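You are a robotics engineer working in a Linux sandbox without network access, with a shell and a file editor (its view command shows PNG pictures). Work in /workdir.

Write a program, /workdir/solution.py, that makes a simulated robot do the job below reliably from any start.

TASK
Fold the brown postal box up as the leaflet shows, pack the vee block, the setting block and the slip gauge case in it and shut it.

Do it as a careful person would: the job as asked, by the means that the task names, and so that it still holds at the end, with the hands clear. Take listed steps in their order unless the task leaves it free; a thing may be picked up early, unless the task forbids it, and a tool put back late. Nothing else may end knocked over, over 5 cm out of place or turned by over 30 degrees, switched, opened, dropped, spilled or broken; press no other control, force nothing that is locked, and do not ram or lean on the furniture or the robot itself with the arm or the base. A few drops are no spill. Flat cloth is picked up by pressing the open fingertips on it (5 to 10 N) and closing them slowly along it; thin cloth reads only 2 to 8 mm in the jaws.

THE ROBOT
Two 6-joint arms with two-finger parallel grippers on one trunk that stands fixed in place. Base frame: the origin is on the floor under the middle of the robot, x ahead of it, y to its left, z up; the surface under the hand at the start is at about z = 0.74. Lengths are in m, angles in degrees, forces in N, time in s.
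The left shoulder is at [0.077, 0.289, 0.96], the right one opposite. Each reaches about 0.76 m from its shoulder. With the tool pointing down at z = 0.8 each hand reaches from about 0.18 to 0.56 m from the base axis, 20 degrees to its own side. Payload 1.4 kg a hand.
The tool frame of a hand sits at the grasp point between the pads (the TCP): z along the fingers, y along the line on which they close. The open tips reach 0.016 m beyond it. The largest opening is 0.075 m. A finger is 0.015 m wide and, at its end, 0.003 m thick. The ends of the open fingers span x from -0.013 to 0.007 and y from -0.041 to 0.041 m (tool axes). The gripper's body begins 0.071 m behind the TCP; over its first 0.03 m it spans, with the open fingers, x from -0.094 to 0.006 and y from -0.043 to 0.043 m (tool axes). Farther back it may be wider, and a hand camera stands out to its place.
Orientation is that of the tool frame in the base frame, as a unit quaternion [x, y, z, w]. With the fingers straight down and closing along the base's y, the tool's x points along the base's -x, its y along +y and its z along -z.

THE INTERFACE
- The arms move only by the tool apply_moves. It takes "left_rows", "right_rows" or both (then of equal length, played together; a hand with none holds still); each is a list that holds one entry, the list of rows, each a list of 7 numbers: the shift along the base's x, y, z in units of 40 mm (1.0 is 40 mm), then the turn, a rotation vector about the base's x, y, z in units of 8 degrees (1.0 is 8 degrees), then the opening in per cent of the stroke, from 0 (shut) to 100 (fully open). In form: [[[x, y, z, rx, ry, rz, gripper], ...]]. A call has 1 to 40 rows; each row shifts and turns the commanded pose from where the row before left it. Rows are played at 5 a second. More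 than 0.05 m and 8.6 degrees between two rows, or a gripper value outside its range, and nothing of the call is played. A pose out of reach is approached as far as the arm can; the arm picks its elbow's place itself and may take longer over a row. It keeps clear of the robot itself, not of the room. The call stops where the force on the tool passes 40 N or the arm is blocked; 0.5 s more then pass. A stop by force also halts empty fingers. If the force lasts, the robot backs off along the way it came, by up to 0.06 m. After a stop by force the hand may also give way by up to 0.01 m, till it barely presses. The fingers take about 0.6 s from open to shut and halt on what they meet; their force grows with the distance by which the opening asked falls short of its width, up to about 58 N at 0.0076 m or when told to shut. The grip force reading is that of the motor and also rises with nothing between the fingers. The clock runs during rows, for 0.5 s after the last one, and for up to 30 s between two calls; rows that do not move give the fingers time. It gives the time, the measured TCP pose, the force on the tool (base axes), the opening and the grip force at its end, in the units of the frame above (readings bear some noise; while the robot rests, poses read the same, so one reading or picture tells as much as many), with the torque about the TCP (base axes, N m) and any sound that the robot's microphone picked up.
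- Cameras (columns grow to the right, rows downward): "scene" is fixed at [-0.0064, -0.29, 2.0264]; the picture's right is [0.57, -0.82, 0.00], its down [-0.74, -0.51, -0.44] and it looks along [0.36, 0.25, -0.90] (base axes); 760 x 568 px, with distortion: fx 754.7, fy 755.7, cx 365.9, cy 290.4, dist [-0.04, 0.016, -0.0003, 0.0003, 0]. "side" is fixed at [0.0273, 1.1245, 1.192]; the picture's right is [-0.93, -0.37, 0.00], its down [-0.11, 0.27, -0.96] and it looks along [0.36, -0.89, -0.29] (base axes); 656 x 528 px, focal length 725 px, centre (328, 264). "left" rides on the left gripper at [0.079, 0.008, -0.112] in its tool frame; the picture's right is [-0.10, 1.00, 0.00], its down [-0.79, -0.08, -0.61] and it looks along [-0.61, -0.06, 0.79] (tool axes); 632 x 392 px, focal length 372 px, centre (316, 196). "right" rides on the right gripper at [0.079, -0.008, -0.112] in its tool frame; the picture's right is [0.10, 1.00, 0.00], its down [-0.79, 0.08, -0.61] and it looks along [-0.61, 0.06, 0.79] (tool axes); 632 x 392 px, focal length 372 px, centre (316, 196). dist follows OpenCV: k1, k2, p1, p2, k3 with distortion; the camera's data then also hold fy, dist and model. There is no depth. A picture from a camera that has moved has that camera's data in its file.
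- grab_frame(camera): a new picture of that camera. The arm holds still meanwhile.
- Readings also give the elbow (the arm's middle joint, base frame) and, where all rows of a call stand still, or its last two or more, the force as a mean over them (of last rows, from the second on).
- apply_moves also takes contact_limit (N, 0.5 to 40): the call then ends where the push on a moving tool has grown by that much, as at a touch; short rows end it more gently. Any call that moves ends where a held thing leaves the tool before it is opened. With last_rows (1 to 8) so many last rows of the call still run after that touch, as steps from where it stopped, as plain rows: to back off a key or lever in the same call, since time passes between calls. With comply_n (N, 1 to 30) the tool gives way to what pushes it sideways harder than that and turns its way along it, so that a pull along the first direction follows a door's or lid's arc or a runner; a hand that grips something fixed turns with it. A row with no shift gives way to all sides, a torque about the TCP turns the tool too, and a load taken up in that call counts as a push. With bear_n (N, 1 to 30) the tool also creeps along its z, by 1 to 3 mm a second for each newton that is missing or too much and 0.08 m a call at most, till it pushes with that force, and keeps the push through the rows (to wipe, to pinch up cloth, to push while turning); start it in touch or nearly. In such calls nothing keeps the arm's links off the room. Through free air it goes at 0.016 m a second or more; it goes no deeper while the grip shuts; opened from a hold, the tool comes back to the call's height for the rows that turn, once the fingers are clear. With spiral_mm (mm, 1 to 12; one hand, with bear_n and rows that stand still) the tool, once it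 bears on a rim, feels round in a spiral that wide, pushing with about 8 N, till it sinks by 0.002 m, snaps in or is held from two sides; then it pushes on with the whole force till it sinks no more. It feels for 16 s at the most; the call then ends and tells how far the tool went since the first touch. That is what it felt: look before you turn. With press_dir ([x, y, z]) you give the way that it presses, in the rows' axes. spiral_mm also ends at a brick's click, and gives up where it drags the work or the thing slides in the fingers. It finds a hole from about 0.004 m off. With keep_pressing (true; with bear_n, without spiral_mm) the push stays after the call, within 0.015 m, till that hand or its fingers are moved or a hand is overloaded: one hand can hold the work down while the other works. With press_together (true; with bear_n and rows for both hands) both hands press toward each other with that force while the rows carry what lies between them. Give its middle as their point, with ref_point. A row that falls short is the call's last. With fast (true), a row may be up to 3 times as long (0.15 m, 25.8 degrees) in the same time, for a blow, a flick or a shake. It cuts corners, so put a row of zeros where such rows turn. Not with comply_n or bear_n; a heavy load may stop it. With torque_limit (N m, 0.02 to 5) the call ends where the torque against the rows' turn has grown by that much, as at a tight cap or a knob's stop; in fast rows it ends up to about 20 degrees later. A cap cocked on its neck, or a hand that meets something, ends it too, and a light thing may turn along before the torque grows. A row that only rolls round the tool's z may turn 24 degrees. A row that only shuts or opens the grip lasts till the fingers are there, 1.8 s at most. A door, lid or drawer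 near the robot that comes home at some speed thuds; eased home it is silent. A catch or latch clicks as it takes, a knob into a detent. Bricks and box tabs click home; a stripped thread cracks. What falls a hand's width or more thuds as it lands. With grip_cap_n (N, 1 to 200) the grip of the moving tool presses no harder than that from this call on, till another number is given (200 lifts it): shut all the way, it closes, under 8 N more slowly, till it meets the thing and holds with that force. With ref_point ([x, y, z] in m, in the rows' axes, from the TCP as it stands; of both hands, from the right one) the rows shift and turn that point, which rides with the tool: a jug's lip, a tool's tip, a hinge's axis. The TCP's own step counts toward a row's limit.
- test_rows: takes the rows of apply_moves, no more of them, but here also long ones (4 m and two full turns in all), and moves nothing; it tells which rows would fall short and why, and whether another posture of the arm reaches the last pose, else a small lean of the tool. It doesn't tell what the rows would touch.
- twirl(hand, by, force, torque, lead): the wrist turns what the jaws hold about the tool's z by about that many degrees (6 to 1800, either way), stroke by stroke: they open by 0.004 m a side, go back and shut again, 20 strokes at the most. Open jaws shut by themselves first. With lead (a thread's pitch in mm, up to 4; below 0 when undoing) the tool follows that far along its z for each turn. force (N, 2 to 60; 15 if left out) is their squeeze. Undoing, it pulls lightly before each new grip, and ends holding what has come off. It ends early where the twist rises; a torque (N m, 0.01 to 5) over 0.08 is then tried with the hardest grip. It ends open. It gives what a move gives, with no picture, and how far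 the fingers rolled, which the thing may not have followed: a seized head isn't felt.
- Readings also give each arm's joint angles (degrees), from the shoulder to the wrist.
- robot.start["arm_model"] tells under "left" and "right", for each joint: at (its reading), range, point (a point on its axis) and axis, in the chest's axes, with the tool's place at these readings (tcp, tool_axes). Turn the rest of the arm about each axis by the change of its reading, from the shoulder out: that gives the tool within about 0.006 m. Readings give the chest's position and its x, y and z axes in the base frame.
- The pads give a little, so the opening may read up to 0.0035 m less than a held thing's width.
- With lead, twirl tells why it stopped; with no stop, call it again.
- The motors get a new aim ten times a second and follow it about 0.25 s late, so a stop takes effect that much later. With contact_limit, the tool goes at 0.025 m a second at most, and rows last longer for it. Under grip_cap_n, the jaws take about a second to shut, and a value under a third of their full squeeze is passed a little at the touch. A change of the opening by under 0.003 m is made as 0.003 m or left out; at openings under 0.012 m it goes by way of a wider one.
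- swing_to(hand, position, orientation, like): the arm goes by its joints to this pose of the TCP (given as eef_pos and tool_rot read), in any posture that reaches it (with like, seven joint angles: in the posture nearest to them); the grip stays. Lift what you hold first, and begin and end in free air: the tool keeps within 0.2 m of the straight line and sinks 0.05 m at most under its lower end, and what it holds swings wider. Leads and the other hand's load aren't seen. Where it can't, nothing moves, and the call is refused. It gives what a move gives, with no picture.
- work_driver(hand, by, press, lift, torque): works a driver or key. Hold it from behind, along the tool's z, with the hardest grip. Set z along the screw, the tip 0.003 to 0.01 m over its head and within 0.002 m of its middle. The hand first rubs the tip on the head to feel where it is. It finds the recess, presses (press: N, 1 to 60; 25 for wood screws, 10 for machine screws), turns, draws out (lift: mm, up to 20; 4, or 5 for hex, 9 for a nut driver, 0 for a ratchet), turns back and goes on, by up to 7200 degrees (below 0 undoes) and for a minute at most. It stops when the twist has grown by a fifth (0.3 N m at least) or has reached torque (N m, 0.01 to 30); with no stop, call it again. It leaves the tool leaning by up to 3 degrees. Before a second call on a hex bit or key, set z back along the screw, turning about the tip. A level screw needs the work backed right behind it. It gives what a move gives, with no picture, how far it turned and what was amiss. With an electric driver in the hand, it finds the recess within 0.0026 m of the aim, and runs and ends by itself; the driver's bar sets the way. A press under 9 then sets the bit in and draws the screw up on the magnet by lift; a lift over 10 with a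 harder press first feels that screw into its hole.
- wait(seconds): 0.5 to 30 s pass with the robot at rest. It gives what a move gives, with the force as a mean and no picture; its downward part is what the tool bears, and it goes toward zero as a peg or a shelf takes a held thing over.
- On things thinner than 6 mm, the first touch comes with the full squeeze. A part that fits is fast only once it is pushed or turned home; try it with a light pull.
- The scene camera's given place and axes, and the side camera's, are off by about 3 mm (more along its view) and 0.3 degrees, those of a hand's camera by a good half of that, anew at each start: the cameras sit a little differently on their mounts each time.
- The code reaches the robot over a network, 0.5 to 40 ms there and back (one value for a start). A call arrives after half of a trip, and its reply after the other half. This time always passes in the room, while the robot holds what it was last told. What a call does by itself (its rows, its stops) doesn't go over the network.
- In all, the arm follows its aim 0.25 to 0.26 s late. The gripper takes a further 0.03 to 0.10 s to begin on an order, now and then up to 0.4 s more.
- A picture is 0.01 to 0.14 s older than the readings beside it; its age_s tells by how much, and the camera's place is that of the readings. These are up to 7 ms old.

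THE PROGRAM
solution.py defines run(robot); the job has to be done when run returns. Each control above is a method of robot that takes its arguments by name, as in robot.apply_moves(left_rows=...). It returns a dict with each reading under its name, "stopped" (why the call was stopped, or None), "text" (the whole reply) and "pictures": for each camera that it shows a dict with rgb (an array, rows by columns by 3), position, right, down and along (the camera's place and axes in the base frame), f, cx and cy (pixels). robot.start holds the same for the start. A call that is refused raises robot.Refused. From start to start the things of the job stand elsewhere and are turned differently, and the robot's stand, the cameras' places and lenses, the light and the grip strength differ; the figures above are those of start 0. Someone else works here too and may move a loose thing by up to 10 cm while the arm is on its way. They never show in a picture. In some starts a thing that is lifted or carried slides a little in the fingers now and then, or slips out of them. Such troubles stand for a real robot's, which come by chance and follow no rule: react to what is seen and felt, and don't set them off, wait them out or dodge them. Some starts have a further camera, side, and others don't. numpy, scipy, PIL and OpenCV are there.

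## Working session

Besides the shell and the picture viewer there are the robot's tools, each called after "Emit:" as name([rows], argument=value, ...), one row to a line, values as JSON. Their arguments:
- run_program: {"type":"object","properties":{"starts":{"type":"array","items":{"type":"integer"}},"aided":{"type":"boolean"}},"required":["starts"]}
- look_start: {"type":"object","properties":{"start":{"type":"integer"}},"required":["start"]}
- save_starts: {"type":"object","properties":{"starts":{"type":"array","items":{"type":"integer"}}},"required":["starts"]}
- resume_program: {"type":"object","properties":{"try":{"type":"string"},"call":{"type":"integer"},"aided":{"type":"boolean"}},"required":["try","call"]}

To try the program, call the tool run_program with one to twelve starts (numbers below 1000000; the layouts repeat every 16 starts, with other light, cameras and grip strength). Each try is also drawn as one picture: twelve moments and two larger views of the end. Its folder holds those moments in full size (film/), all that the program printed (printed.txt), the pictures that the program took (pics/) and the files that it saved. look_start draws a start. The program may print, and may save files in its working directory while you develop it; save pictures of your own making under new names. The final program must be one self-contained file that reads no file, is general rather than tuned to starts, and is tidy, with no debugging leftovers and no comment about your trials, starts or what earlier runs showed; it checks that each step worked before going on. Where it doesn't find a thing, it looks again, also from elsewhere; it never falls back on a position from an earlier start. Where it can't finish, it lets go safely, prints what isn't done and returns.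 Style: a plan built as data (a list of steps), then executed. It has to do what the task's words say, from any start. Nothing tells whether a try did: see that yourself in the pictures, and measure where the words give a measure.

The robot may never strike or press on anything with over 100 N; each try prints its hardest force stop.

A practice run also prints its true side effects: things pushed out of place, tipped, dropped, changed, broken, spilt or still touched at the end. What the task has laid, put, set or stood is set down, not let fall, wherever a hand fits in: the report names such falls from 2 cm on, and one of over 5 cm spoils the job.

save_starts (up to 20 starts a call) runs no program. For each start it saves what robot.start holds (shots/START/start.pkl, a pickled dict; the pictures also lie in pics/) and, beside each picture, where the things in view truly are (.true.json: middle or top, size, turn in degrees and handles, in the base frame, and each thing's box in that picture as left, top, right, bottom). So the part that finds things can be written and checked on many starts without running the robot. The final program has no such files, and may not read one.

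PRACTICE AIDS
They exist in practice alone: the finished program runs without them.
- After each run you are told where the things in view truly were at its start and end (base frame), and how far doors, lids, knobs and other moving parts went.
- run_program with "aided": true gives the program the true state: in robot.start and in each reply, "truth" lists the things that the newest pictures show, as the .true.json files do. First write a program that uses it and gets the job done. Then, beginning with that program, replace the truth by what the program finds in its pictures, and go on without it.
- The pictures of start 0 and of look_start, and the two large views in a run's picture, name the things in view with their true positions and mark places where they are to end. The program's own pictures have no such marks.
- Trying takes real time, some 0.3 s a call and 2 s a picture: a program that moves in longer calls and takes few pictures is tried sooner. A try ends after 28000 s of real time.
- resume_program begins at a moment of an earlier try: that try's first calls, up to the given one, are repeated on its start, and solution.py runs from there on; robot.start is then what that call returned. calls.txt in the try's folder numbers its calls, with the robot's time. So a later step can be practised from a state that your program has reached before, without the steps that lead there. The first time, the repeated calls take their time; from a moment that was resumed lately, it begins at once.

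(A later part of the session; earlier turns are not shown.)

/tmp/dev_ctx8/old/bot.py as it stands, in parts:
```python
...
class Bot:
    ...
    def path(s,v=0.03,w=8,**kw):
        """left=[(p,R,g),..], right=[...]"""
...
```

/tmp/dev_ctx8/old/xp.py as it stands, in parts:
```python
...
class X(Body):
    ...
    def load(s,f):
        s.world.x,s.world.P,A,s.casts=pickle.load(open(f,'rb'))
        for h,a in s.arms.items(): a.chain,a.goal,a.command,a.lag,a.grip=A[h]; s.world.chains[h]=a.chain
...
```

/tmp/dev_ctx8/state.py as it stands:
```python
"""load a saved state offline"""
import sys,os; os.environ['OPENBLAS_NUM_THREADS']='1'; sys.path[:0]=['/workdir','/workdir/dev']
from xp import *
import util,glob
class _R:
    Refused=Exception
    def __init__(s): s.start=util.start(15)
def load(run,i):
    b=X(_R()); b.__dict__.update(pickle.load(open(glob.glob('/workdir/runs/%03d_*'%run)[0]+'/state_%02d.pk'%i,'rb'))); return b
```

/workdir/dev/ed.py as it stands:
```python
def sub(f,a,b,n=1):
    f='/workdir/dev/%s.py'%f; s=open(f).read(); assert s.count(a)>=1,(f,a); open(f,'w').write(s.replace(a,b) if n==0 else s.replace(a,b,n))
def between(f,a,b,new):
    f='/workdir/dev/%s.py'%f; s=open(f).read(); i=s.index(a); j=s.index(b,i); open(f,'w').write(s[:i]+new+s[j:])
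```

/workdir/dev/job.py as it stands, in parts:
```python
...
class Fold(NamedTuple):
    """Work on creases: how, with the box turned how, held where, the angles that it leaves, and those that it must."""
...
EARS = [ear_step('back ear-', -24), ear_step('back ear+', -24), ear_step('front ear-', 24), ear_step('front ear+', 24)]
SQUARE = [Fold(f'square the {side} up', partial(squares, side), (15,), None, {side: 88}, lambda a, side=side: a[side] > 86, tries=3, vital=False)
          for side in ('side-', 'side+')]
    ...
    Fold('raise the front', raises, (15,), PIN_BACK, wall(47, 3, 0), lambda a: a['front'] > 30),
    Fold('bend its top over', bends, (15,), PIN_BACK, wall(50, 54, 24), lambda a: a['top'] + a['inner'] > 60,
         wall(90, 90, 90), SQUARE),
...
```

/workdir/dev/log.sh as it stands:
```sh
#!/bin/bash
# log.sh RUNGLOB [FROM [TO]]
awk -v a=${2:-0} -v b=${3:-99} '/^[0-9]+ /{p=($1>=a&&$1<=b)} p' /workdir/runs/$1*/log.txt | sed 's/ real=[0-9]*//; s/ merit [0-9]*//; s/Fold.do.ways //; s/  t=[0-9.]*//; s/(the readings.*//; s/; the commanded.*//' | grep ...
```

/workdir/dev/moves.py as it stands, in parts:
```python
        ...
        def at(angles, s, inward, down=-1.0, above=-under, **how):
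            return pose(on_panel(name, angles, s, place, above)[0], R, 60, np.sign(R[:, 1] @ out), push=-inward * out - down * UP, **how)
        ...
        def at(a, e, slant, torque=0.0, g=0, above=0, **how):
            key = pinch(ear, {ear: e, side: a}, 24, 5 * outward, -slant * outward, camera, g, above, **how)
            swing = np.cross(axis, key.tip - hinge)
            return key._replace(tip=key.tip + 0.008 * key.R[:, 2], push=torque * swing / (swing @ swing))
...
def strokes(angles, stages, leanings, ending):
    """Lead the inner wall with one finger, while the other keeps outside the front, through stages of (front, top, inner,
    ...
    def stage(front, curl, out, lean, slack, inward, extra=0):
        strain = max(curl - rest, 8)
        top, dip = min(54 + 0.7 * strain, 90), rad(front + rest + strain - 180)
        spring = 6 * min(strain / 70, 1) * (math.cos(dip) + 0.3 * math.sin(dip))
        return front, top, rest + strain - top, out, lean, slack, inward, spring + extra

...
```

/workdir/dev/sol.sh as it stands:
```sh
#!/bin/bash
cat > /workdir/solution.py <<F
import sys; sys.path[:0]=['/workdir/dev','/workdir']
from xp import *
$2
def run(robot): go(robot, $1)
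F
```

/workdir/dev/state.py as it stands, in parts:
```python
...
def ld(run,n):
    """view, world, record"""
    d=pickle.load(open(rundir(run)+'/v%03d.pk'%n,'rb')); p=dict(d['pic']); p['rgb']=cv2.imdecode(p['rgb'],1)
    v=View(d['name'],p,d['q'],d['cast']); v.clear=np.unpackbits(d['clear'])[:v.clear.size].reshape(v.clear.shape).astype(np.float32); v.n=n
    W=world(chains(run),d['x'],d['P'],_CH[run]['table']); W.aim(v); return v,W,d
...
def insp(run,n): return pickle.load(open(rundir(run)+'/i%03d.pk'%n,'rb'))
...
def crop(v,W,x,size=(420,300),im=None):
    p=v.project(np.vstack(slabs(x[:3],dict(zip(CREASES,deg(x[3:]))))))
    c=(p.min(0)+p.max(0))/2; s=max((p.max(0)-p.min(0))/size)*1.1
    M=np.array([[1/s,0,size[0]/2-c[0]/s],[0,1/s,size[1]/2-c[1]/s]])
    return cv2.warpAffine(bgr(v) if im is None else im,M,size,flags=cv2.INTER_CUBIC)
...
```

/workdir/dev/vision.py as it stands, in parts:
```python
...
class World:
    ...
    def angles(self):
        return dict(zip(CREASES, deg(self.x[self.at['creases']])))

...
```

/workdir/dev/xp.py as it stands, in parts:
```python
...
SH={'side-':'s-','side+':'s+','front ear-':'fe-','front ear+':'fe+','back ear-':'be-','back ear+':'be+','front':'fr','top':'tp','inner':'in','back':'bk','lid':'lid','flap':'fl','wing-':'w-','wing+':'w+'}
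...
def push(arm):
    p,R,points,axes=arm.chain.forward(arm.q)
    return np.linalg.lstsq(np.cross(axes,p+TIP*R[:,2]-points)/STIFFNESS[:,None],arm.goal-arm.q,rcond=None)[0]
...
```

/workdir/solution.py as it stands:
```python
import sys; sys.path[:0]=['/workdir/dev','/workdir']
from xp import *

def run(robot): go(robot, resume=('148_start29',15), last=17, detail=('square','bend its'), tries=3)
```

```bash
cd /workdir && dev/log.sh 154_start29 | grep -v ') l d' | cut -c1-200 | head -70; tail -3 runs/154_start29/printed.txt
```

```text
15 bend its top over call=264
  right room 14 (joints 33) #4 (404,69,24)
   (-8,-168,71) r d(2,1,-2) F(0,0,1) g50/0 a(0,0,0) box(-2,-1,-0) 
   (0,-157,33) r d(1,0,-2) F(0,0,1) g50/0 a(0,0,-0) box(-2,-1,-0) 
   (0,-131,55) r d(-2,-3,-5) F(0,0,1) g50/0 a(-1,1,-0) box(-2,-1,-0) fe+=86 fr=63 tp=2
   (0,-115,62) r d(-2,5,-4) F(0,1,2) g50/0 a(0,1,0) box(-2,-1,-0) fe+=88 fr=79 tp=3 in=2
   (0,-84,62) r d(-3,-3,-5) F(0,4,0) g49/0 a(0,1,0) box(-2,-1,-0) s+=85 fe-=105 fe+=125 fr=92 tp=14 in=9
   (0,-74,56) r d(-4,-4,-5) F(0,5,-2) g49/0 a(0,1,-0) box(-2,-1,-0) fe-=111 fe+=135 tp=35 in=11
   (0,-68,47) r d(-4,-6,-6) F(0,2,-4) g50/0 a(0,1,-0) box(-2,-1,-0) fe-=108 fe+=124 tp=61
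   (0,-65,33) r d(-4,-10,4) F(1,0,-11) g50/1 a(-1,1,-0) box(-2,-1,-0) s-=83 fe+=117 tp=67 in=15
   (0,-66,25) r d(-4,-9,7) F(1,-1,-18) g50/3 a(0,1,-0) R(0,0,22) box(-2,-1,-0) s-=85 fe+=112 tp=73 in=18
   (0,-66,25) r d(-4,-9,7) F(1,-1,-17) g50/2 a(0,1,-0) R(-1,-1,22) box(-2,-1,-0) fe-=109
   (0,-72,43) r d(-3,-3,-2) F(1,0,-2) g50/0 a(0,1,-1) box(-2,-1,-0) s+=86 fe-=93 fe+=94 fr=91 tp=66 in=10
   (0,-117,65) r d(0,-1,-2) F(0,0,0) g50/0 a(0,0,-0) box(-2,-1,-0) fe-=87 fe+=84 fr=55 tp=42 in=6
   (-8,-128,103) r d(-1,0,-2) F(0,0,1) g50/0 a(0,0,-0) box(-2,-1,-0) fr=52
    => i98 box(0,-1,0) s-=86 fr=53 tp=41 in=6 peak 22 | err tp-10 in+11
15 square the side- up call=293
  left room 33 (box) #70 (404,68,24)
    => i102 box(1,1,1) s-=90 peak 6
15 bend its top over call=306
  right room 19 (joints 32) #4 (405,69,25)
    sight v105 corr (0,-3,-0)
   (-8,-146,96) r d(-2,1,-6) F(0,0,2) g50/0 a(0,1,-0) box(-1,0,1) 
   (0,-135,58) r d(-5,0,-6) F(0,0,2) g50/0 a(0,1,-0) box(-1,0,1) 
   (0,-108,59) r d(-3,-4,-2) F(0,0,0) g50/0 a(0,1,-0) box(-1,0,1) fr=60 tp=44
   (0,-96,59) r d(-1,8,3) F(0,1,-0) g50/0 a(1,0,1) box(-1,0,1) fe+=88 fr=77
   (0,-73,55) r d(-2,24,6) F(0,1,-1) g50/0 a(4,0,1) box(-1,0,1) tp=48
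   (0,-73,55) r d(-3,24,4) F(0,1,-2) g50/0 a(4,0,1) box(-1,0,1) tp=55
   (0,-68,47) r d(-2,-8,-4) F(0,3,-5) g51/1 a(-1,1,-0) box(-1,0,1) fe+=84 fr=37 tp=70 in=8
   (0,-65,33) r d(-17,-22,-28) F(0,0,-2) g50/0 a(-5,4,-0) box(-1,0,1) fr=41 tp=41 in=6
   (0,-66,25) r d(-18,-23,-21) F(0,0,-10) g50/0 a(-5,4,-0) box(-1,0,1) 
   (0,-66,25) r d(-18,-23,-21) F(0,0,-10) g50/0 a(-5,4,-0) box(-1,0,1) 
   (0,-72,41) r d(-7,-6,-10) F(0,0,0) g50/0 a(-1,2,-0) box(-1,0,1) fr=45
   (0,-117,65) r d(-3,-1,-3) F(0,0,1) g50/0 a(0,1,-0) box(-1,0,1) 
   (-8,-128,103) r d(0,0,-2) F(0,0,0) g50/0 a(0,0,-0) box(-1,0,1) 
    => i106 box(0,0,-0) fr=46 peak 22 | err tp-6 in+5
15 bend its top over call=333
  right room 19 (joints 32) #4 (405,69,24)
   (-8,-152,91) r d(-2,1,-6) F(0,0,2) g50/0 a(0,1,0) box(-1,1,1) 
   (0,-141,54) r d(-2,-2,-3) F(0,0,1) g50/0 a(0,1,-0) box(-1,1,1) 
   (0,-111,58) r d(-1,-4,-2) F(0,0,0) g50/0 a(-1,0,-0) box(-1,1,1) fr=57
   (0,-96,60) r d(1,8,2) F(0,1,-0) g50/0 a(1,0,0) box(-1,1,1) fe+=87 fr=76 tp=44
   (0,-73,56) r d(-2,22,5) F(0,1,-1) g50/1 a(4,0,1) box(-1,1,1) fr=72 tp=47
   (0,-71,53) r d(-3,21,5) F(0,2,-3) g50/0 a(4,0,1) box(-1,1,1) tp=53
   (0,-68,47) r d(-1,-10,-10) F(-1,3,-3) g51/1 a(-2,0,-0) box(-1,1,1) fe+=84 fr=37 tp=48
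   (0,-65,33) r d(-17,-22,-28) F(0,0,-2) g50/0 a(-4,4,-0) box(-1,1,1) fr=41 tp=41
   (0,-66,25) r d(-17,-23,-21) F(0,0,-10) g50/0 a(-5,4,-0) box(-1,1,1) 
   (0,-66,25) r d(-17,-23,-21) F(0,0,-10) g50/0 a(-5,4,-0) box(-1,1,1) 
   (0,-72,43) r d(-6,-5,-10) F(0,0,0) g50/0 a(-1,2,-0) box(-1,1,1) fr=43
   (0,-117,65) r d(-1,-1,-2) F(0,0,0) g50/0 a(0,0,-0) box(-1,1,1) 
   (-8,-128,103) r d(0,-1,-2) F(0,0,1) g50/0 a(0,0,0) box(-1,1,1) 
    => i110 box(0,0,-0) peak 21 | err tp-16 in+18
LEFT ['bend its top over'] t=760
left: ['bend its top over']
```

```bash
cd /workdir && python3 - <<'E'
import sys; sys.path[:0]=['dev']
from ed import *
between('moves',"    least = 0, angles['top']","        ((70, 8, 5)","""    def stage(creases, push):
        bent = 0, angles['top'], angles['inner']
        return *np.maximum(creases, bent), 25 - sum(bent) / 16, 1, None, push[0] * max(1 - sum(bent) / 60, 0.25), push[1]
    return strokes(angles, [stage(*both) for both in (
""")
E
sed -n '/^def bends/,/^def tucks/p' dev/moves.py; dev/sol.sh "resume=('148_start29',15), last=17, detail=('square','bend its'), tries=3"
```

```text
def bends(angles):
    """Stand the front up and bend its top over onto the ears."""
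    def stage(creases, push):
        bent = 0, angles['top'], angles['inner']
        return *np.maximum(creases, bent), 25 - sum(bent) / 16, 1, None, push[0] * max(1 - sum(bent) / 60, 0.25), push[1]
    return strokes(angles, [stage(*both) for both in (
        ((70, 8, 5), (2, 0)), ((90, 16, 12), (5, 1)), ((90, 32, 19), (5, 3)), ((90, 45, 27), (2, 5.5)), ((88, 80, 20), (-1.5, 9)),
        ((88, 90, 25), (-2, 14)), ((88, 90, 25), (-2, 14)), ((80, 75, 10), (0, 2)))], (16, 8),
        lambda at, _: [at(60, 57, 2, above=-20), at(60, 57, 2, above=-20).but(back=40)])


def tucks(angles):
```

Emit:
resume_program(try="148_start29", call=264, aided=true)

```text
start 29: the program ran to its end; ended at 794 s after 107 calls; force stops 0; side effects: none; picture: runs/155_start29/film.png
truly, at the start (base frame, m): brown postal box middle [0.387, 0.067, 0.741], turned -58.0 degrees; vee block middle [0.435, -0.087, 0.752], turned -70.0 degrees; brown postal box inside top [0.389, 0.067, 0.743], turned -58.0 degrees; setting block middle [0.521, -0.191, 0.75], turned 27.0 degrees; slip gauge case middle [0.309, -0.175, 0.751], turned -102.0 degrees; brown postal box right front ear middle [0.363, -0.067, 0.741], turned to 0.0 degrees (shut 90.0, open 0.0); brown postal box left side middle [0.334, 0.152, 0.741], turned to 0.0 degrees (shut 90.0, open 0.0); brown postal box left front ear middle [0.257, 0.103, 0.741], turned to 0.0 degrees (shut 90.0, open 0.0); brown postal box right side middle [0.441, -0.019, 0.741], turned to 0.0 degrees (shut 90.0, open 0.0); brown postal box inner wall middle [0.273, -0.005, 0.741], turned to 0.0 degrees (shut 90.0, open 0.0); brown postal box front wall middle [0.31, 0.019, 0.741], turned to -0.0 degrees (shut 90.0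, open 0.0); brown postal box wall top middle [0.291, 0.007, 0.741], turned to 0.0 degrees (shut 90.0, open 0.0); brown postal box left back ear middle [0.411, 0.199, 0.741], turned to 0.0 degrees (shut 90.0, open 0.0); brown postal box back wall middle [0.465, 0.114, 0.741], turned to -0.0 degrees (shut 90.0, open 0.0); brown postal box right back ear middle [0.517, 0.029, 0.741], turned to 0.0 degrees (shut 90.0, open 0.0); brown postal box left lid wing middle [0.491, 0.238, 0.741], turned to 0.0 degrees (shut 90.0, open 0.0)
truly, at the end (base frame, m): brown postal box middle [0.406, 0.068, 0.742], turned 25.0 degrees; vee block middle [0.413, -0.217, 0.752], turned -77.0 degrees; brown postal box inside top [0.405, 0.07, 0.743], turned 25.0 degrees; setting block middle [0.521, -0.191, 0.75], turned 27.0 degrees; slip gauge case middle [0.309, -0.175, 0.751], turned -102.0 degrees; brown postal box lid flap middle [0.295, 0.301, 0.742], turned to 0.0 degrees (shut 90.0, open 0.0); brown postal box right lid wing middle [0.411, 0.269, 0.742], turned to 0.0 degrees (shut 90.0, open 0.0); brown postal box lid middle [0.33, 0.228, 0.741], turned to 0.0 degrees (shut 90.0, open 0.0); brown postal box left lid wing middle [0.247, 0.191, 0.742], turned to 0.0 degrees (shut 90.0, open 0.0); brown postal box right back ear middle [0.43, 0.158, 0.76], turned to 82.8 degrees (shut 90.0, open 0.0); brown postal box back wall middle [0.367, 0.15, 0.742], turned to -0.0 degrees (shut 90.0, open 0.0); brown postal box left back ear middle [0.322, 0.106, 0.76], turned to 84.9 degrees (shut 90.0, open 0.0); brown postal box left front ear middle [0.383, -0.018, 0.76], turned to 89.5 degrees (shut 90.0, open 0.0); brown postal box wall top middle [0.435, 0.007, 0.78], turned to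 90.0 degrees (shut 90.0, open 0.0); brown postal box left side middle [0.332, 0.034, 0.761], turned to 90.2 degrees (shut 90.0, open 0.0); brown postal box front wall middle [0.437, 0.004, 0.761], turned to 89.2 degrees (shut 90.0, open 0.0)
truly, parts that move: brown postal box right front ear turns from 90 (shut) to 0 (open) degrees: 0 at the start, 0 to 134.1 on the way, 89.5 at the end; brown postal box left side turns from 90 (shut) to 0 (open) degrees: 0 at the start, 0 to 92.4 on the way, 90.2 at the end; brown postal box left front ear turns from 90 (shut) to 0 (open) degrees: 0 at the start, 0 to 110.5 on the way, 89.5 at the end; brown postal box right side turns from 90 (shut) to 0 (open) degrees: 0 at the start, 0 to 90.2 on the way, 90.2 at the end; brown postal box inner wall turns from 90 (shut) to 0 (open) degrees: 0 at the start, 0 to 112.6 on the way, 89 at the end; brown postal box front wall turns from 90 (shut) to 0 (open) degrees: -0 at the start, -0 to 93.2 on the way, 89.2 at the end; brown postal box wall top turns from 90 (shut) to 0 (open) degrees: 0 at the start, 0 to 98.1 on the way, 90 at the end; brown postal box left back ear turns from 90 (shut) to 0 (open) degrees: 0 at the start, 0 to 85 on the way, 84.9 at the end
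left: []
```

```bash
cd /workdir && dev/log.sh 155_start29 | grep -v ') l d' | cut -c1-200 | tail -n +15 | head -70; tail -3 runs/155_start29/printed.txt
```

```text
   (-8,-128,103) r d(-1,1,-2) F(0,0,1) g50/0 a(0,0,0) box(-3,-1,0) fr=52
    => i98 box(0,-1,0) s-=86 fr=53 tp=41 in=7 peak 22 | err tp-16 in+15
15 square the side- up call=293
  left room 32 (box) #70 (404,68,24)
    => i102 box(1,1,1) s-=90 peak 5
15 bend its top over call=306
  right room 17 (joints 32) #4 (405,70,25)
    sight v105 corr (-3,-1,-0)
   (-8,-144,95) r d(-1,1,-2) F(0,0,1) g50/0 a(0,0,0) box(-1,0,-0) 
   (0,-133,57) r d(-2,0,-2) F(0,0,1) g50/0 a(0,0,-0) box(-1,0,-0) 
   (0,-109,57) r d(0,-3,1) F(0,0,-0) g50/0 a(0,0,-0) box(-1,0,-0) fr=58
   (0,-100,58) r d(0,0,0) F(0,1,0) g50/0 a(0,0,-0) box(-1,0,-0) fe+=86 fr=67 tp=46
   (0,-78,55) r d(0,2,-2) F(-1,1,-0) g50/0 a(0,0,-0) box(-1,0,-0) fe-=89 fe+=89 fr=87 tp=48
   (0,-75,53) r d(-1,3,-6) F(-1,0,-1) g50/0 a(0,0,-0) box(-1,0,-0) tp=60 in=10
   (0,-70,46) r d(-1,1,-8) F(-1,0,-3) g51/1 a(0,0,-0) box(-1,0,-0) tp=73 in=12
   (0,-68,32) r d(-1,-3,-11) F(-1,-1,-5) g51/1 a(-1,0,-1) box(-1,0,-0) s+=90 fe+=91 fr=89 tp=98 in=20
   (0,-69,26) r d(-6,-4,-20) F(-2,-2,-7) g51/0 a(-1,1,-0) box(-1,0,-0) in=45
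   (0,-69,26) r d(-6,-4,-20) F(-2,-2,-7) g51/0 a(-1,1,-0) box(-1,0,-0) 
   (0,-74,38) r d(-6,2,-4) F(0,-1,-1) g50/0 a(0,2,-1) box(-1,0,-0) fe+=88 fr=75 tp=80 in=30
   (0,-118,63) r d(-3,0,-3) F(0,0,1) g50/0 a(0,1,-0) box(-1,0,-0) fe-=87 fe+=86 fr=52 tp=55 in=22
   (-8,-129,100) r d(0,0,-2) F(0,0,1) g50/0 a(0,0,-0) box(-1,0,-0) 
    => i106 box(0,0,-0) tp=55 in=22 peak 21
16 roll the inner wall over call=332
  right room 16 (box 22) #6 (405,69,25)
  TEXT heard: click, click
    => i110 box(1,-2,0) fe+=90 fr=89 tp=82 in=97 peak 27 | err tp+8 in-7
17 press its tabs home call=360
  right room 15 (joints) #27 (407,67,25)
    => i114 box(0,0,0) tp=90 in=89 peak 12
LEFT [] t=794
left: []
```

```bash
cd /workdir && python3 - <<'E'
import sys; sys.path[:0]=['dev']
from ed import *
sub('job',"a[side] > 86, tries=3, vital=False)","a[side] > 85, tries=4, vital=False)")
sub('job',"    Fold('bend its top over'","    *SQUARE,\n    Fold('bend its top over'")
E
dev/log.sh 148_start27 18 28 | cut -c1-220 | head -90
```

```text
18 bend the back up call=320
  left room 18 (joints) #152 (368,71,23)
    => i110 box(4,-3,-0) bk=14 peak 10
19 raise the back and the lid call=328
  left room 18 (joints 23) #68 (373,70,23)
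    => i114 box(1,0,-0) bk=40 lid=4 peak 23
20 turn the wing- in call=342
  left room 3 (joints 3) #83 (374,71,22)
    => i118 box(24,-7,10) fl=-2 w-=56 peak 18
21 turn the wing+ in call=356
  left room 15 (joints 25) #57 (399,73,32)
    => i122 box(0,1,1) w+=72 peak 19
22 turn the flap in call=370
  left room 23 (joints) #264 (398,74,33)
    => i126 box(10,38,-1) bk=34 fl=50 peak 5
23 crease the wing- call=379
  move_box.by_grip left room 32 (box) #14 (386,111,32)
    => i131 box(2,1,1) peak 7
  left room 17 (chest) #5 (402,71,16)
    => i135 box(-1,-1,-1) w-=88 peak 16 | err w-+13
24 crease the wing+ call=399
  left room 11 (joints) #24 (401,70,15)
    => i139 box(-1,0,0) w+=96 peak 17
25 pack the vee block call=411
  move_box.by_grip left room 31 (box) #14 (400,70,15)
    => i144 box(-1,1,0) peak 6 | err w-+15
  Pack.do.ways right vee block room 19 (fingers) #32 (399,71,-14)
pack the vee block: the item is not in the fingers
    => i149 box(0,0,-0) peak 6 | err w-+17
25 pack the vee block call=433
  Pack.do.ways right vee block room 19 (fingers) #32 (399,71,-14)
    => i154 box(0,0,0) peak 11 | err w-+19
    lies at (34,-29,-180) v157
26 pack the setting block call=452
  Pack.do.ways right setting block room 19 (fingers) #12 (399,72,-14)
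    => i160 box(0,0,0) peak 11 | err w-+22
    lies at (-30,-28,-1) v163
27 pack the slip gauge case call=476
  Pack.do.ways right slip gauge case room 17 (joints) #53 (399,71,-14)
    => i166 box(0,0,-0) peak 12 | err w-+22
    lies at (0,36,-0) v169
28 shut the lid call=496
  left room 16 (joints) #10 (399,71,-14)
    => i171 box(0,1,-0) bk=41 lid=41 fl=44 peak 10 | err w-+20
22 turn the flap in call=505
  left room 21 (joints) #218 (400,72,-14)
    => i175 box(0,3,-1) bk=7 lid=15 fl=73 peak 8 | err w-+19
28 shut the lid call=515
  left room 14 (leaflet) #9 (401,75,-15)
    => i179 box(18,-95,16) be-=87 be+=88 bk=40 lid=30 peak 13 | err bk-16 lid+21 fl-56 w-+15
22 turn the flap in call=524
  move_box.by_grip right room 16 (joints) #25 (394,-22,2)
    sight v183 corr (3,0,-0)
    => i184 box(7,-10,-3) peak 6 | err bk-16 lid+21 fl-55 w-+16
  left room 15 (joints) #340 (409,62,12)
    => i188 box(0,1,0) be+=84 bk=9 lid=16 peak 9 | err w-+15
28 shut the lid call=542
  move_box.by_grip left room 23 (joints) #97 (409,64,12)
    => i193 box(0,-1,3) peak 7 | err w-+17
  left room 17 (joints) #6 (400,69,-11)
    => i197 box(21,-87,21) be+=88 bk=44 lid=31 peak 11 | err bk-17 lid+24 fl-73 w-+16
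22 turn the flap in call=563
  move_box.by_grip right room 13 (box) #142 (404,-20,10)
    sight v204 corr (-4,0,-0)
    => i205 box(1,-7,0) be+=85 peak 8 | err bk-17 lid+25 fl-73 w-+16
  left room 10 (joints) #314 (402,64,15)
    sight v208 corr (0,-3,-1)
turn the flap in: the fingers did not close on the card
    => i209 box(0,-4,-0) bk=39 peak 9 | err w-+16
28 shut the lid call=582
  move_box.by_grip left room 15 (joints) #47 (403,62,15)
    sight v213 corr (3,-4,-0)
    => i214 box(-2,6,2) peak 6 | err w-+16
  left room 19 (joints) #9 (400,76,-12)
    => i218 box(-2,12,-2) lid=48 peak 6 | err w-+15
28 shut the lid call=600
  left room 20 (joints) #7 (400,88,-14)
    => i222 box(0,3,-1) be-=89 be+=89 bk=86 lid=88 fl=89 peak 7 | err fl-6 w-+15
28 shut the lid call=609
  left room 22 (joints) #7 (401,91,-15)
    => i226 box(0,-1,1) be+=86 bk=51 lid=53 fl=73 peak 7 | err bk-8 lid+8 fl-9 w-+15
28 shut the lid call=618
  left room 21 (joints) #10 (401,90,-14)
    sight v229 corr (4,0,-3)
    => i230 box(0,1,-1) be+=89 bk=86 lid=88 fl=89 peak 8 | err fl-6 w-+15
28 shut the lid call=627
  left room 22 (joints) #10 (401,91,-15)
    => i234 box(0,-1,1) be+=86 bk=52 lid=53 fl=73 peak 7 | err bk-6 lid+6 fl-7 w-+15
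LEFT ['shut the lid'] t=1490
```

```bash
cd /workdir && cat dev/mont.py | head -20; cat > /tmp/a.py <<'E'
import sys; sys.path[:0]=['/workdir/dev']
from state import *
run=(148,27); ims=[]
for n in (222,179):
    I=insp(run,n); print({SH[k]:round(deg(I['true'][3+i])) for i,k in enumerate(CREASES)})
    for k in I['views'][:3]:
        v,W,d=ld(run,k); ims.append(crop(v,W,I['true'],(500,380)))
cv2.imwrite('v/a.png',np.vstack([np.hstack(ims[:3]),np.hstack(ims[3:])]))
E
python3 /tmp/a.py
```

```text
import sys,cv2,pickle,numpy as np,glob
def load(f):
    if f.endswith('.pkl'): return pickle.load(open(f,'rb'))[0]['rgb'][...,::-1].copy()
    return cv2.imread(f)
def mont(fs,cols=3,w=None,gamma=1.0,out='/workdir/v/a.png'):
    ims=[]
    for f in fs:
        im=load(f) if isinstance(f,str) else f
        if gamma!=1: im=(255*(im/255.)**gamma).astype(np.uint8)
        ww=w or im.shape[1]; im=cv2.resize(im,(ww,int(im.shape[0]*ww/im.shape[1])),interpolation=cv2.INTER_AREA if ww<im.shape[1] else cv2.INTER_CUBIC)
        if isinstance(f,str): cv2.putText(im,f.split('/')[-1][:-4],(4,14),0,.5,(0,255,255),1)
        ims.append(im)
    h=max(i.shape[0] for i in ims);ww=max(i.shape[1] for i in ims)
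    rows=-(-len(ims)//cols); o=np.zeros((rows*h,cols*ww,3),np.uint8)
    for k,i in enumerate(ims): o[k//cols*h:k//cols*h+i.shape[0],k%cols*ww:k%cols*ww+i.shape[1]]=i
    cv2.imwrite(out,o)
if __name__=='__main__':
    mont(sys.argv[4:],int(sys.argv[1]),int(sys.argv[2]),float(sys.argv[3]))
{'fr': 89, 'tp': 91, 'in': 88, 'bk': 86, 'lid': 88, 'fl': 89, 's+': 89, 's-': 90, 'fe+': 90, 'fe-': 90, 'be+': 89, 'be-': 89, 'w+': 93, 'w-': 87}
{'fr': 89, 'tp': 90, 'in': 89, 'bk': 40, 'lid': 30, 'fl': 73, 's+': 92, 's-': 90, 'fe+': 90, 'fe-': 90, 'be+': 88, 'be-': 87, 'w+': 93, 'w-': 87}
```

View /workdir/v/a.png

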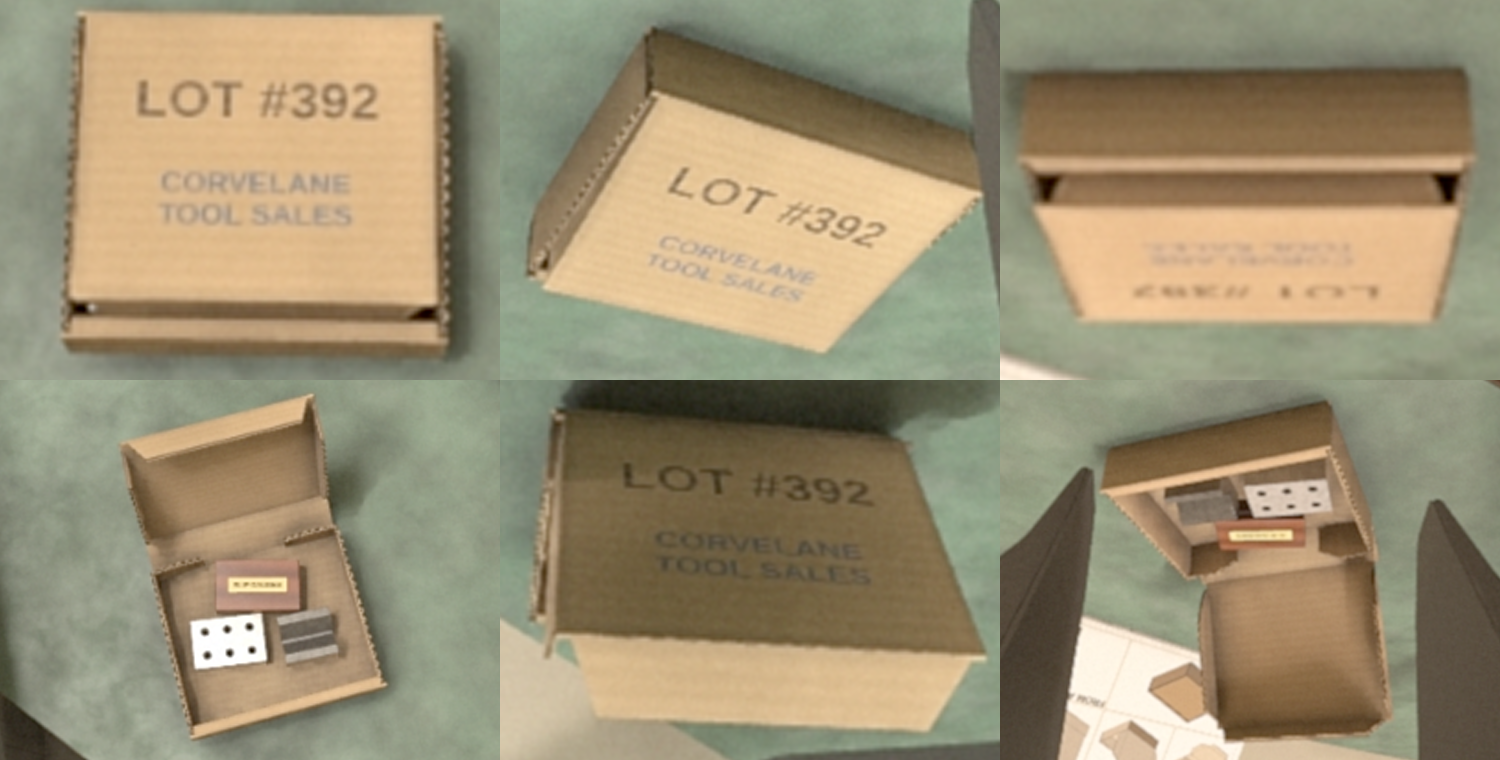

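```bash
cd /workdir && cat > dev/lids.py <<'E'
import sys,glob,pickle,os; sys.path[:0]=['/workdir/dev']
from xp import *
S={'raise the back and the lid':'H','turn the flap in':'F','shut the lid':'S','crease the wing+':'W'}
for d in sorted(glob.glob('runs/*_start*')):
    n=int(os.path.basename(d)[:3])
    if n not in eval(sys.argv[1]): continue
    out=[]
    for f in sorted(glob.glob(d+'/i*.pk')):
        I=pickle.load(open(f,'rb'))
        if I['step'] in S:
            a=dict(zip(CREASES,deg(I['true'][3:]))); e=dict(zip(CREASES,deg(I['est'][3:]))); k=S[I['step']]
            t=k+' %.0f+%.0f'%(a['back'],a['lid'])+(' f%.0f(e%.0f)'%(a['flap'],e['flap']) if k!='H' else '')+(' w%.0f/%.0f'%(a['wing-'],a['wing+']) if k in 'W' else '')+(' e%.0f'%(e['back']+e['lid']) if k=='S' else '')
            if (I['before'][3:]!=I['after'][3:]).any(): out.append(t)
    if out: print(os.path.basename(d)[:3],os.path.basename(d)[9:],' | '.join(out[:9]))
E
python3 dev/lids.py "(100,110,129,134,143,148)" | cut -c1-240
```

```text
100 1 H 39+0 | F 35+-1 f59(e55) | W 37+0 f59(e57) w93/95 | S 87+96 f84(e61) e176
100 4 H 39+2 | F 34+1 f66(e64) | W 33+0 f66(e63) w89/93
100 5 H 39+3 | F 34+2 f67(e71) | W 33+1 f67(e71) w93/94 | S 87+96 f84(e84) e176
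100 6 H 40+0 | F 35+-1 f59(e58) | W 37+0 f59(e71) w94/95 | S 37+0 f59(e55) e38 | S 37+0 f59(e56) e38 | S 88+94 f85(e85) e176
110 11 H 39+3 | F 34+2 f58(e55) | W 34+0 f58(e54) w94/96 | S 87+95 f84(e84) e176
110 15 H 39+2 | F 34+2 f59(e63) | W 34+0 f59(e58) w95/93 | S 88+95 f85(e84) e177
110 8 H 39+2 | F 34+1 f58(e60) | W 34+0 f58(e55) w93/94 | S 87+96 f83(e57) e176
110 9 H 39+2 | F 34+1 f66(e65) | W 33+0 f66(e65) w91/94 | S 87+94 f85(e85) e180
129 0 H 40+2 | F 35+1 f59(e57) | W 33+0 f59(e56) w94/94 | S 87+96 f84(e85) e175
129 12 H 39+1 | F 35+0 f58(e61) | W 37+1 f58(e61) w92/94
129 13 H 40+2 | F 34+1 f59(e60) | W 33+0 f59(e58) w93/71 | W 33+0 f59(e57) w93/95 | S 87+95 f84(e85) e177
129 14 H 40+3 | F 35+2 f58(e59) | W 34+0 f58(e56) w93/94 | S 87+96 f84(e85) e177
129 3 H 39+2 | F 35+1 f67(e62) | W 33+0 f67(e62) w94/94 | S 87+96 f84(e85) e176
129 7 H 40+2 | F 35+1 f58(e53) | W 34+0 f58(e52) w96/93 | S 87+95 f84(e85) e177
134 18 H 39+2 | F 35+1 f58(e55) | W 33+0 f58(e56) w94/95 | S 87+96 f83(e85) e177
134 20 H 39+3 | F 34+2 f66(e66) | W 33+1 f66(e65) w93/93 | S 87+94 f86(e82) e178
134 21 H 38+5 | F 33+4 f66(e73) | W 32+2 f66(e73) w95/94 | S 87+96 f83(e86) e176
134 26 H 39+1 | F 35+0 f66(e65) | W 37+1 f66(e65) w92/92
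134 28 H 39+2 | F 35+1 f58(e59) | W 33+0 f58(e58) w92/94 | S 87+95 f84(e85) e177
143 17 H 39+3 | F 34+2 f67(e72) | W 33+0 f67(e73) w95/46 | W 33+0 f67(e73) w95/44 | W 32+0 f67(e72) w95/88 | S 87+96 f83(e84) e176
143 19 H 39+2 | F 34+2 f67(e93) | W 33+0 f67(e92) w95/89 | S 87+96 f84(e79) e176
143 22 H 39+3 | F 34+2 f66(e78) | W 33+1 f66(e78) w95/94
143 23 H 40+2 | F 35+1 f58(e56) | W 34+0 f58(e55) w92/96 | S 87+96 f83(e85) e175
143 24 H 39+3 | F 34+2 f58(e61) | W 33+0 f58(e53) w93/95 | S 33+1 f58(e55) e34 | S 87+96 f84(e84) e176
143 26 H 40+2 | F 34+1 f58(e57) | W 36+1 f58(e57) w90/90
148 22 H 40+1 | F 35+0 f58(e56) | W 37+1 f58(e66) w93/95 | S 34+0 f58(e57) e33 | S 87+95 f84(e85) e177
148 25 H 32+1 | F 30+0 f59(e57) | W 29+-0 f59(e57) w95/95 | S 87+96 f83(e85) e176
148 26 H 40+2 | F 35+1 f59(e57) | W 33+0 f59(e57) w95/94 | S 18+42 f59(e81) e69 | S 3+0 f59(e88) e170 | S 3+0 f58(e85) e181
148 27 H 40+4 | F 34+4 f50(e49) | W 34+2 f50(e49) w88/96 | S 41+41 f44(e44) e81 | F 7+15 f73(e70) | S 40+30 f73(e17) e74 | F 9+16 f73(e73) | S 44+31 f73(e0) e82 | F 39+31 f74(e76)
148 30 H 40+2 | F 35+1 f58(e58) | W 33+0 f58(e57) w95/95 | S 87+96 f83(e84) e176
148 31 H 40+3 | F 35+2 f51(e48) | F 34+2 f60(e57) | W 34+1 f60(e57) w92/94 | S 88+95 f84(e84) e183
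148 32 H 40+2 | F 35+1 f59(e57) | W 33+0 f59(e59) w94/95 | S 88+95 f84(e87) e176
```

```bash
cd /workdir && dev/sol.sh "resume=('148_start27',28), detail=('shut',), tries=1"
```

```text
(no output)
```

Emit:
resume_program(try="148_start27", call=496, aided=true)

```text
start 27: the program ran to its end; ended at 1154 s after 32 calls; force stops 0; side effects: none; picture: runs/156_start27/film.png
truly, at the start (base frame, m): brown postal box middle [0.358, 0.062, 0.741], turned -75.0 degrees; vee block middle [0.449, -0.068, 0.752], turned 95.0 degrees; brown postal box inside top [0.36, 0.063, 0.743], turned -75.0 degrees; setting block middle [0.509, -0.147, 0.75], turned 166.0 degrees; slip gauge case middle [0.603, -0.093, 0.751], turned 35.0 degrees; brown postal box left side middle [0.332, 0.159, 0.741], turned to 0.0 degrees (shut 90.0, open 0.0); brown postal box left front ear middle [0.244, 0.135, 0.741], turned to 0.0 degrees (shut 90.0, open 0.0); brown postal box front wall middle [0.271, 0.038, 0.741], turned to -0.0 degrees (shut 90.0, open 0.0); brown postal box wall top middle [0.249, 0.033, 0.741], turned to 0.0 degrees (shut 90.0, open 0.0); brown postal box left back ear middle [0.419, 0.182, 0.741], turned to 0.0 degrees (shut 90.0, open 0.0); brown postal box inner wall middle [0.228, 0.027, 0.741], turned to 0.0 degrees (shut 90.0, open 0.0); brown postal box back wall middle [0.446, 0.086, 0.741], turned to -0.0 degrees (shut 90.0, open 0.0); brown postal box right front ear middle [0.296, -0.059, 0.741], turned to 0.0 degrees (shut 90.0, open 0.0); brown postal box right side middle [0.385, -0.035, 0.741], turned to 0.0 degrees (shut 90.0, open 0.0); brown postal box left lid wing middle [0.507, 0.197, 0.741], turned to 0.0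 degrees (shut 90.0, open 0.0); brown postal box right back ear middle [0.471, -0.011, 0.741], turned to 0.0 degrees (shut 90.0, open 0.0)
truly, at the end (base frame, m): brown postal box middle [0.398, 0.072, 0.741], turned -14.0 degrees; vee block middle [0.424, 0.033, 0.755], turned 76.0 degrees; brown postal box inside top [0.398, 0.073, 0.743], turned -14.0 degrees; setting block middle [0.36, 0.05, 0.753], turned 166.0 degrees; slip gauge case middle [0.407, 0.104, 0.754], turned -14.0 degrees; brown postal box lid flap middle [0.426, 0.183, 0.909], turned to 43.2 degrees (shut 90.0, open 0.0); brown postal box left lid wing middle [0.346, 0.186, 0.836], turned to 87.3 degrees (shut 90.0, open 0.0); brown postal box lid middle [0.425, 0.18, 0.832], turned to 40.5 degrees (shut 90.0, open 0.0); brown postal box left back ear middle [0.357, 0.154, 0.76], turned to 85.0 degrees (shut 90.0, open 0.0); brown postal box right lid wing middle [0.495, 0.149, 0.836], turned to 94.6 degrees (shut 90.0, open 0.0); brown postal box back wall middle [0.419, 0.156, 0.754], turned to 40.0 degrees (shut 90.0, open 0.0); brown postal box left side middle [0.319, 0.091, 0.761], turned to 89.8 degrees (shut 90.0, open 0.0); brown postal box right back ear middle [0.473, 0.125, 0.76], turned to 85.3 degrees (shut 90.0, open 0.0); brown postal box wall top middle [0.381, 0.005, 0.779], turned to 89.9 degrees (shut 90.0, open 0.0); brown postal box front wall middle [0.381, 0.002, 0.761], turned to 89.2 degrees (shut 90.0, open 0.0); brown postal box left front ear middle [0.325, 0.019, 0.76], turned to 89.5 degrees (shut 90.0, open 0.0)
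truly, parts that move: brown postal box left side turns from 90 (shut) to 0 (open) degrees: 0 at the start, 0 to 155.5 on the way, 89.8 at the end; brown postal box left front ear turns from 90 (shut) to 0 (open) degrees: 0 at the start, -61.3 to 91.4 on the way, 89.5 at the end; brown postal box front wall turns from 90 (shut) to 0 (open) degrees: -0 at the start, -0 to 90.7 on the way, 89.2 at the end; brown postal box wall top turns from 90 (shut) to 0 (open) degrees: 0 at the start, 0 to 98.1 on the way, 89.9 at the end; brown postal box left back ear turns from 90 (shut) to 0 (open) degrees: 0 at the start, -62.8 to 90.1 on the way, 85 at the end; brown postal box inner wall turns from 90 (shut) to 0 (open) degrees: 0 at the start, 0 to 110.7 on the way, 89 at the end; brown postal box back wall turns from 90 (shut) to 0 (open) degrees: -0 at the start, -0.2 to 90.7 on the way, 40 at the end; brown postal box right front ear turns from 90 (shut) to 0 (open) degrees: 0 at the start, -68.4 to 90.5 on the way, 89.5 at the end
left: ['shut the lid']
```

```bash
cd /workdir && dev/log.sh 156_start27 | cut -c1-200 | head -70; cat dev/finding.py | sed -n '/^class Likeness/,$p'
```

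```text
30 shut the lid call=496
  left room 16 (joints) #10 (399,71,-14)
    sight v170 corr (-3,0,0)
   (-3,243,114) l d(-1,0,-3) F(0,0,1) g0/25 a(0,0,0) box(-2,-2,0) s-=90 s+=90 fe-=90 fe+=90 be-=84 be+=84 fr=89 tp=90 in=89 bk=34 lid=2 fl=50 w-=88 w+
   (5,223,81) l d(-2,-1,-2) F(0,0,1) g0/24 a(0,1,-0) box(-2,-2,0) 
   (5,201,81) l d(-3,-4,1) F(0,-1,-0) g0/25 a(-1,1,-0) box(-2,-2,0) bk=37
   (5,171,113) l d(-1,-4,0) F(0,0,0) g0/25 a(-1,1,-0) box(-2,-2,0) be-=86 be+=86 bk=49 lid=5
   (5,135,137) l d(-1,-5,-0) F(0,0,1) g0/25 a(-1,0,-0) box(-2,-2,0) bk=63 lid=7
   (5,93,151) l d(-1,-4,-1) F(0,0,1) g0/25 a(0,1,-1) box(-2,-2,0) be-=88 be+=89 bk=78 lid=9
   (0,79,159) l d(1,5,-4) F(0,-1,1) g0/25 a(2,0,0) box(-2,-2,0) bk=80
   (0,45,155) l d(-2,3,-2) F(0,-1,0) g0/25 a(0,1,0) box(-2,-2,0) bk=91 lid=13
   (0,17,141) l d(-3,6,-3) F(1,-2,-0) g0/25 a(1,1,0) box(-2,-2,0) be-=90 lid=26
   (0,-5,122) l d(-3,1,-2) F(0,0,0) g0/25 a(0,0,-0) box(-2,-2,0) lid=43
   (0,-20,101) l d(-2,-1,-0) F(0,0,0) g0/25 a(0,0,-0) box(-2,-2,0) lid=56
   (0,-28,82) l d(-2,-4,-2) F(0,1,0) g0/25 a(-1,0,-1) box(-2,-2,0) lid=69
   (0,-53,87) l d(-1,2,-3) F(0,-1,0) g52/0 a(0,0,0) box(-2,-2,0) 
   (0,-53,79) l d(-1,-3,-3) F(0,0,0) g49/0 a(0,1,-0) box(-2,-2,0) 
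   (0,-47,76) l d(-2,-7,-3) F(0,1,-0) g40/1 a(-1,1,-0) box(-2,-2,0) lid=71 fl=60
   (0,-43,75) l d(-2,-7,-4) F(1,2,-0) g32/1 a(-2,1,0) box(-2,-2,0) lid=78 fl=65
   (0,-37,76) l d(-2,-7,-4) F(1,3,-0) g26/1 a(-2,0,1) box(-2,-2,0) fl=84
   (0,-39,49) l d(-1,-6,10) F(2,3,-6) g26/2 a(0,0,-1) box(-2,1,0) lid=82
   (0,-46,50) l d(0,-1,8) F(1,0,-5) g32/0 a(0,-1,-0) box(-2,1,0) fl=64
   (0,-50,56) l d(-3,5,-1) F(0,-1,-2) g39/0 a(1,1,0) box(-2,1,0) lid=87 fl=41
   (0,-50,46) l d(-4,1,2) F(1,-1,-5) g39/0 a(0,1,-0) box(-2,1,0) fl=25
   (0,-50,63) l d(-3,0,1) F(0,0,-1) g39/0 a(0,0,-0) box(-2,1,0) lid=80 fl=41
   (0,-20,143) l d(0,0,-2) F(0,0,1) g39/0 a(0,0,0) box(-2,1,0) lid=63 fl=43
    => i171 box(1,2,-0) bk=40 lid=40 fl=43 peak 14 | err w-+16
LEFT ['shut the lid'] t=1154
class Likeness:
    """How well a state of the box explains a view: card within its outline, and each panel evenly lit."""

    def __init__(self, view, table):
        step = max(2, round(view.f[0] / (view.t[2] - TABLE_Z) / 600))
        near = cv2.dilate(np.uint8(view.card * view.clear > 0.5), np.ones((16 * step,) * 2)) * view.clear
        pixels = np.argwhere(near[::step, ::step])[:, ::-1] * step
        pixels = np.minimum(pixels + np.random.default_rng(0).integers(step, size=pixels.shape), view.size - 1)
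        pixels = np.vstack([view.size // 2, pixels])
        self.view, at = view, tuple(pixels.T[::-1])
        self.card, self.light = view.card[at], view.light[at]
        self.evidence = (self.card - view.table[at]) * (inside(table, view.on_table(pixels)) > 0.005)
        keep = (np.abs(self.evidence) > 0.2) | (np.arange(len(pixels)) == 0)
        self.card, self.light, self.evidence = self.card[keep], self.light[keep], self.evidence[keep]
        self.pixels, self.rays = np.float32(np.c_[pixels, np.ones(len(pixels))][keep].T), np.float32(view.rays(pixels[keep]).T)
        self.nearness = lru_cache(200)(self.nearness)

    def nearness(self, slab):
        """Which pixels a panel covers, and one over its distance there."""
        corners = np.frombuffer(slab).reshape(-1, 3)
        hull = np.insert(self.view.outline(corners)[:, 0] / 16, 2, 1, 1)
        covered = np.flatnonzero((np.float32(np.cross(hull, np.roll(hull, -1, 0))) @ self.pixels).min(0) > 0)
        normal, depths = corners[1] - corners[0], (corners - self.view.t) @ self.view.R[:, 2]
        slant = normal / (normal @ (corners.mean(0) - self.view.t) + 1e-15)
        return covered, np.clip(slant @ self.rays[:, covered], 1 / depths.max(), 1 / depths.min())

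    def __call__(self, panels):
        nearest, which = np.zeros(len(self.card)), np.zeros(len(self.card), int)
        for i, corners in enumerate(panels, 1):
            covered, near = self.nearness(corners.tobytes())
            ahead = near > nearest[covered]
            nearest[covered[ahead]], which[covered[ahead]] = near[ahead], i
        level = np.bincount(which, self.card * self.light) / (np.bincount(which, self.card) + 1e-9)
        uneven = 0.8 * ramp(np.abs(self.light - level[which]), 0.12, 0.4)
        return (self.evidence - self.card * uneven) @ (which > 0)


def measure_box(views, table, before, after, lost):
    """The box's (x, y, yaw, creases) that best explain the views, after work that was to take it from one state to another."""
    likenesses, changed = [Likeness(view, table) for view in views], after != before
    changed[:3] = False

    def score(state):
        state = settled(state)
        panels = slabs(state[:3], dict(zip(CREASES, deg(state[3:]))))
        surprise = np.sqrt(np.abs(deg(state - after))[3:] / 5 + 0.2) @ np.where(changed, 1, 4)[3:]
        sunk = max(TABLE_Z - 0.002 - min(corners[:, 2].min() for corners in panels), 0)
        overbent = np.maximum(np.abs(deg(state[3:]) - 27) - 77, 0).sum()
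        return sum(likeness(panels) for likeness in likenesses) - 10 * (surprise + overbent) - 30000 * sunk

    def polish(state, free, halvings):
        free = np.flatnonzero(free)
        state = state.copy()

        def part(values):
            state[free] = values
            return score(state)
        top, state[free] = climb(part, state[free], np.r_[0.008, 0.008, 0.06, [0.2] * len(CREASES)][free], halvings)
        return top, state

    def best(states, free, halvings):
        return max((polish(state, free, halvings) for state in states), key=lambda top: top[0])[1]

    place = np.arange(len(after)) < 3
    guesses = np.unique(np.linspace(before, after, 3), axis=0)
    if lost:
        jumps = np.pad(list(product(*[np.arange(-0.12, 0.13, 0.06)] * 2, rad(np.arange(-60, 61, 20)))), ((0, 0), (0, len(CREASES))))
        guesses = sorted((guess + jump for guess in guesses[::2] for jump in jumps), key=score)[-8:]
    state = best(guesses, place, 2)
    state = best([np.where(place, state, guess) for guess in np.linspace(after, before, 5)], changed, 1)
    state = best([state], place | changed, 3)
    for i in np.flatnonzero(~place):
        state = max([state] + [np.where(np.arange(len(state)) == i, angle, state) for angle in rad(np.arange(-45, 121, 15))], key=score)
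    return settled(best([state], place | changed | (np.abs(state - after) > 0.1), 2))
```

```bash
cd /workdir && cp dev/moves.py dev/old/moves_156.py && python3 - <<'E'
import sys; sys.path[:0]=['dev']
from ed import *
between('moves',"at((-28, 82), 14, 0, (-0.5, -1)),","at((-30, 43), 10, 40","""at((-24, 80), 14, 0, (-0.5, -1)),
            at((-24, 80), 12, 66, (-0.5, -1), pause=2), at((-22, 79), -10, 68, (-0.5, -1), pace=0.5, pause=1),
            at((-20, 79), -20, 60, (0, -1), pace=0.4), at((-18, 78), -27, 50, (0, -1), pace=0.4),
            at((-17, 78), -31, 40, (1.2, -1), pace=0.4, pause=2), at((-18, 58), -14, 36, (1.2, -2), pace=0.4),
            at((-20, 51), -4, 38, (0.8, -2), pace=0.4, pause=1), at((-28, 49), 12, 40, (0, -2), pause=1),
            """)
E
dev/sol.sh "resume=('148_start27',28), detail=('shut',), tries=1"
```

```text
(no output)
```

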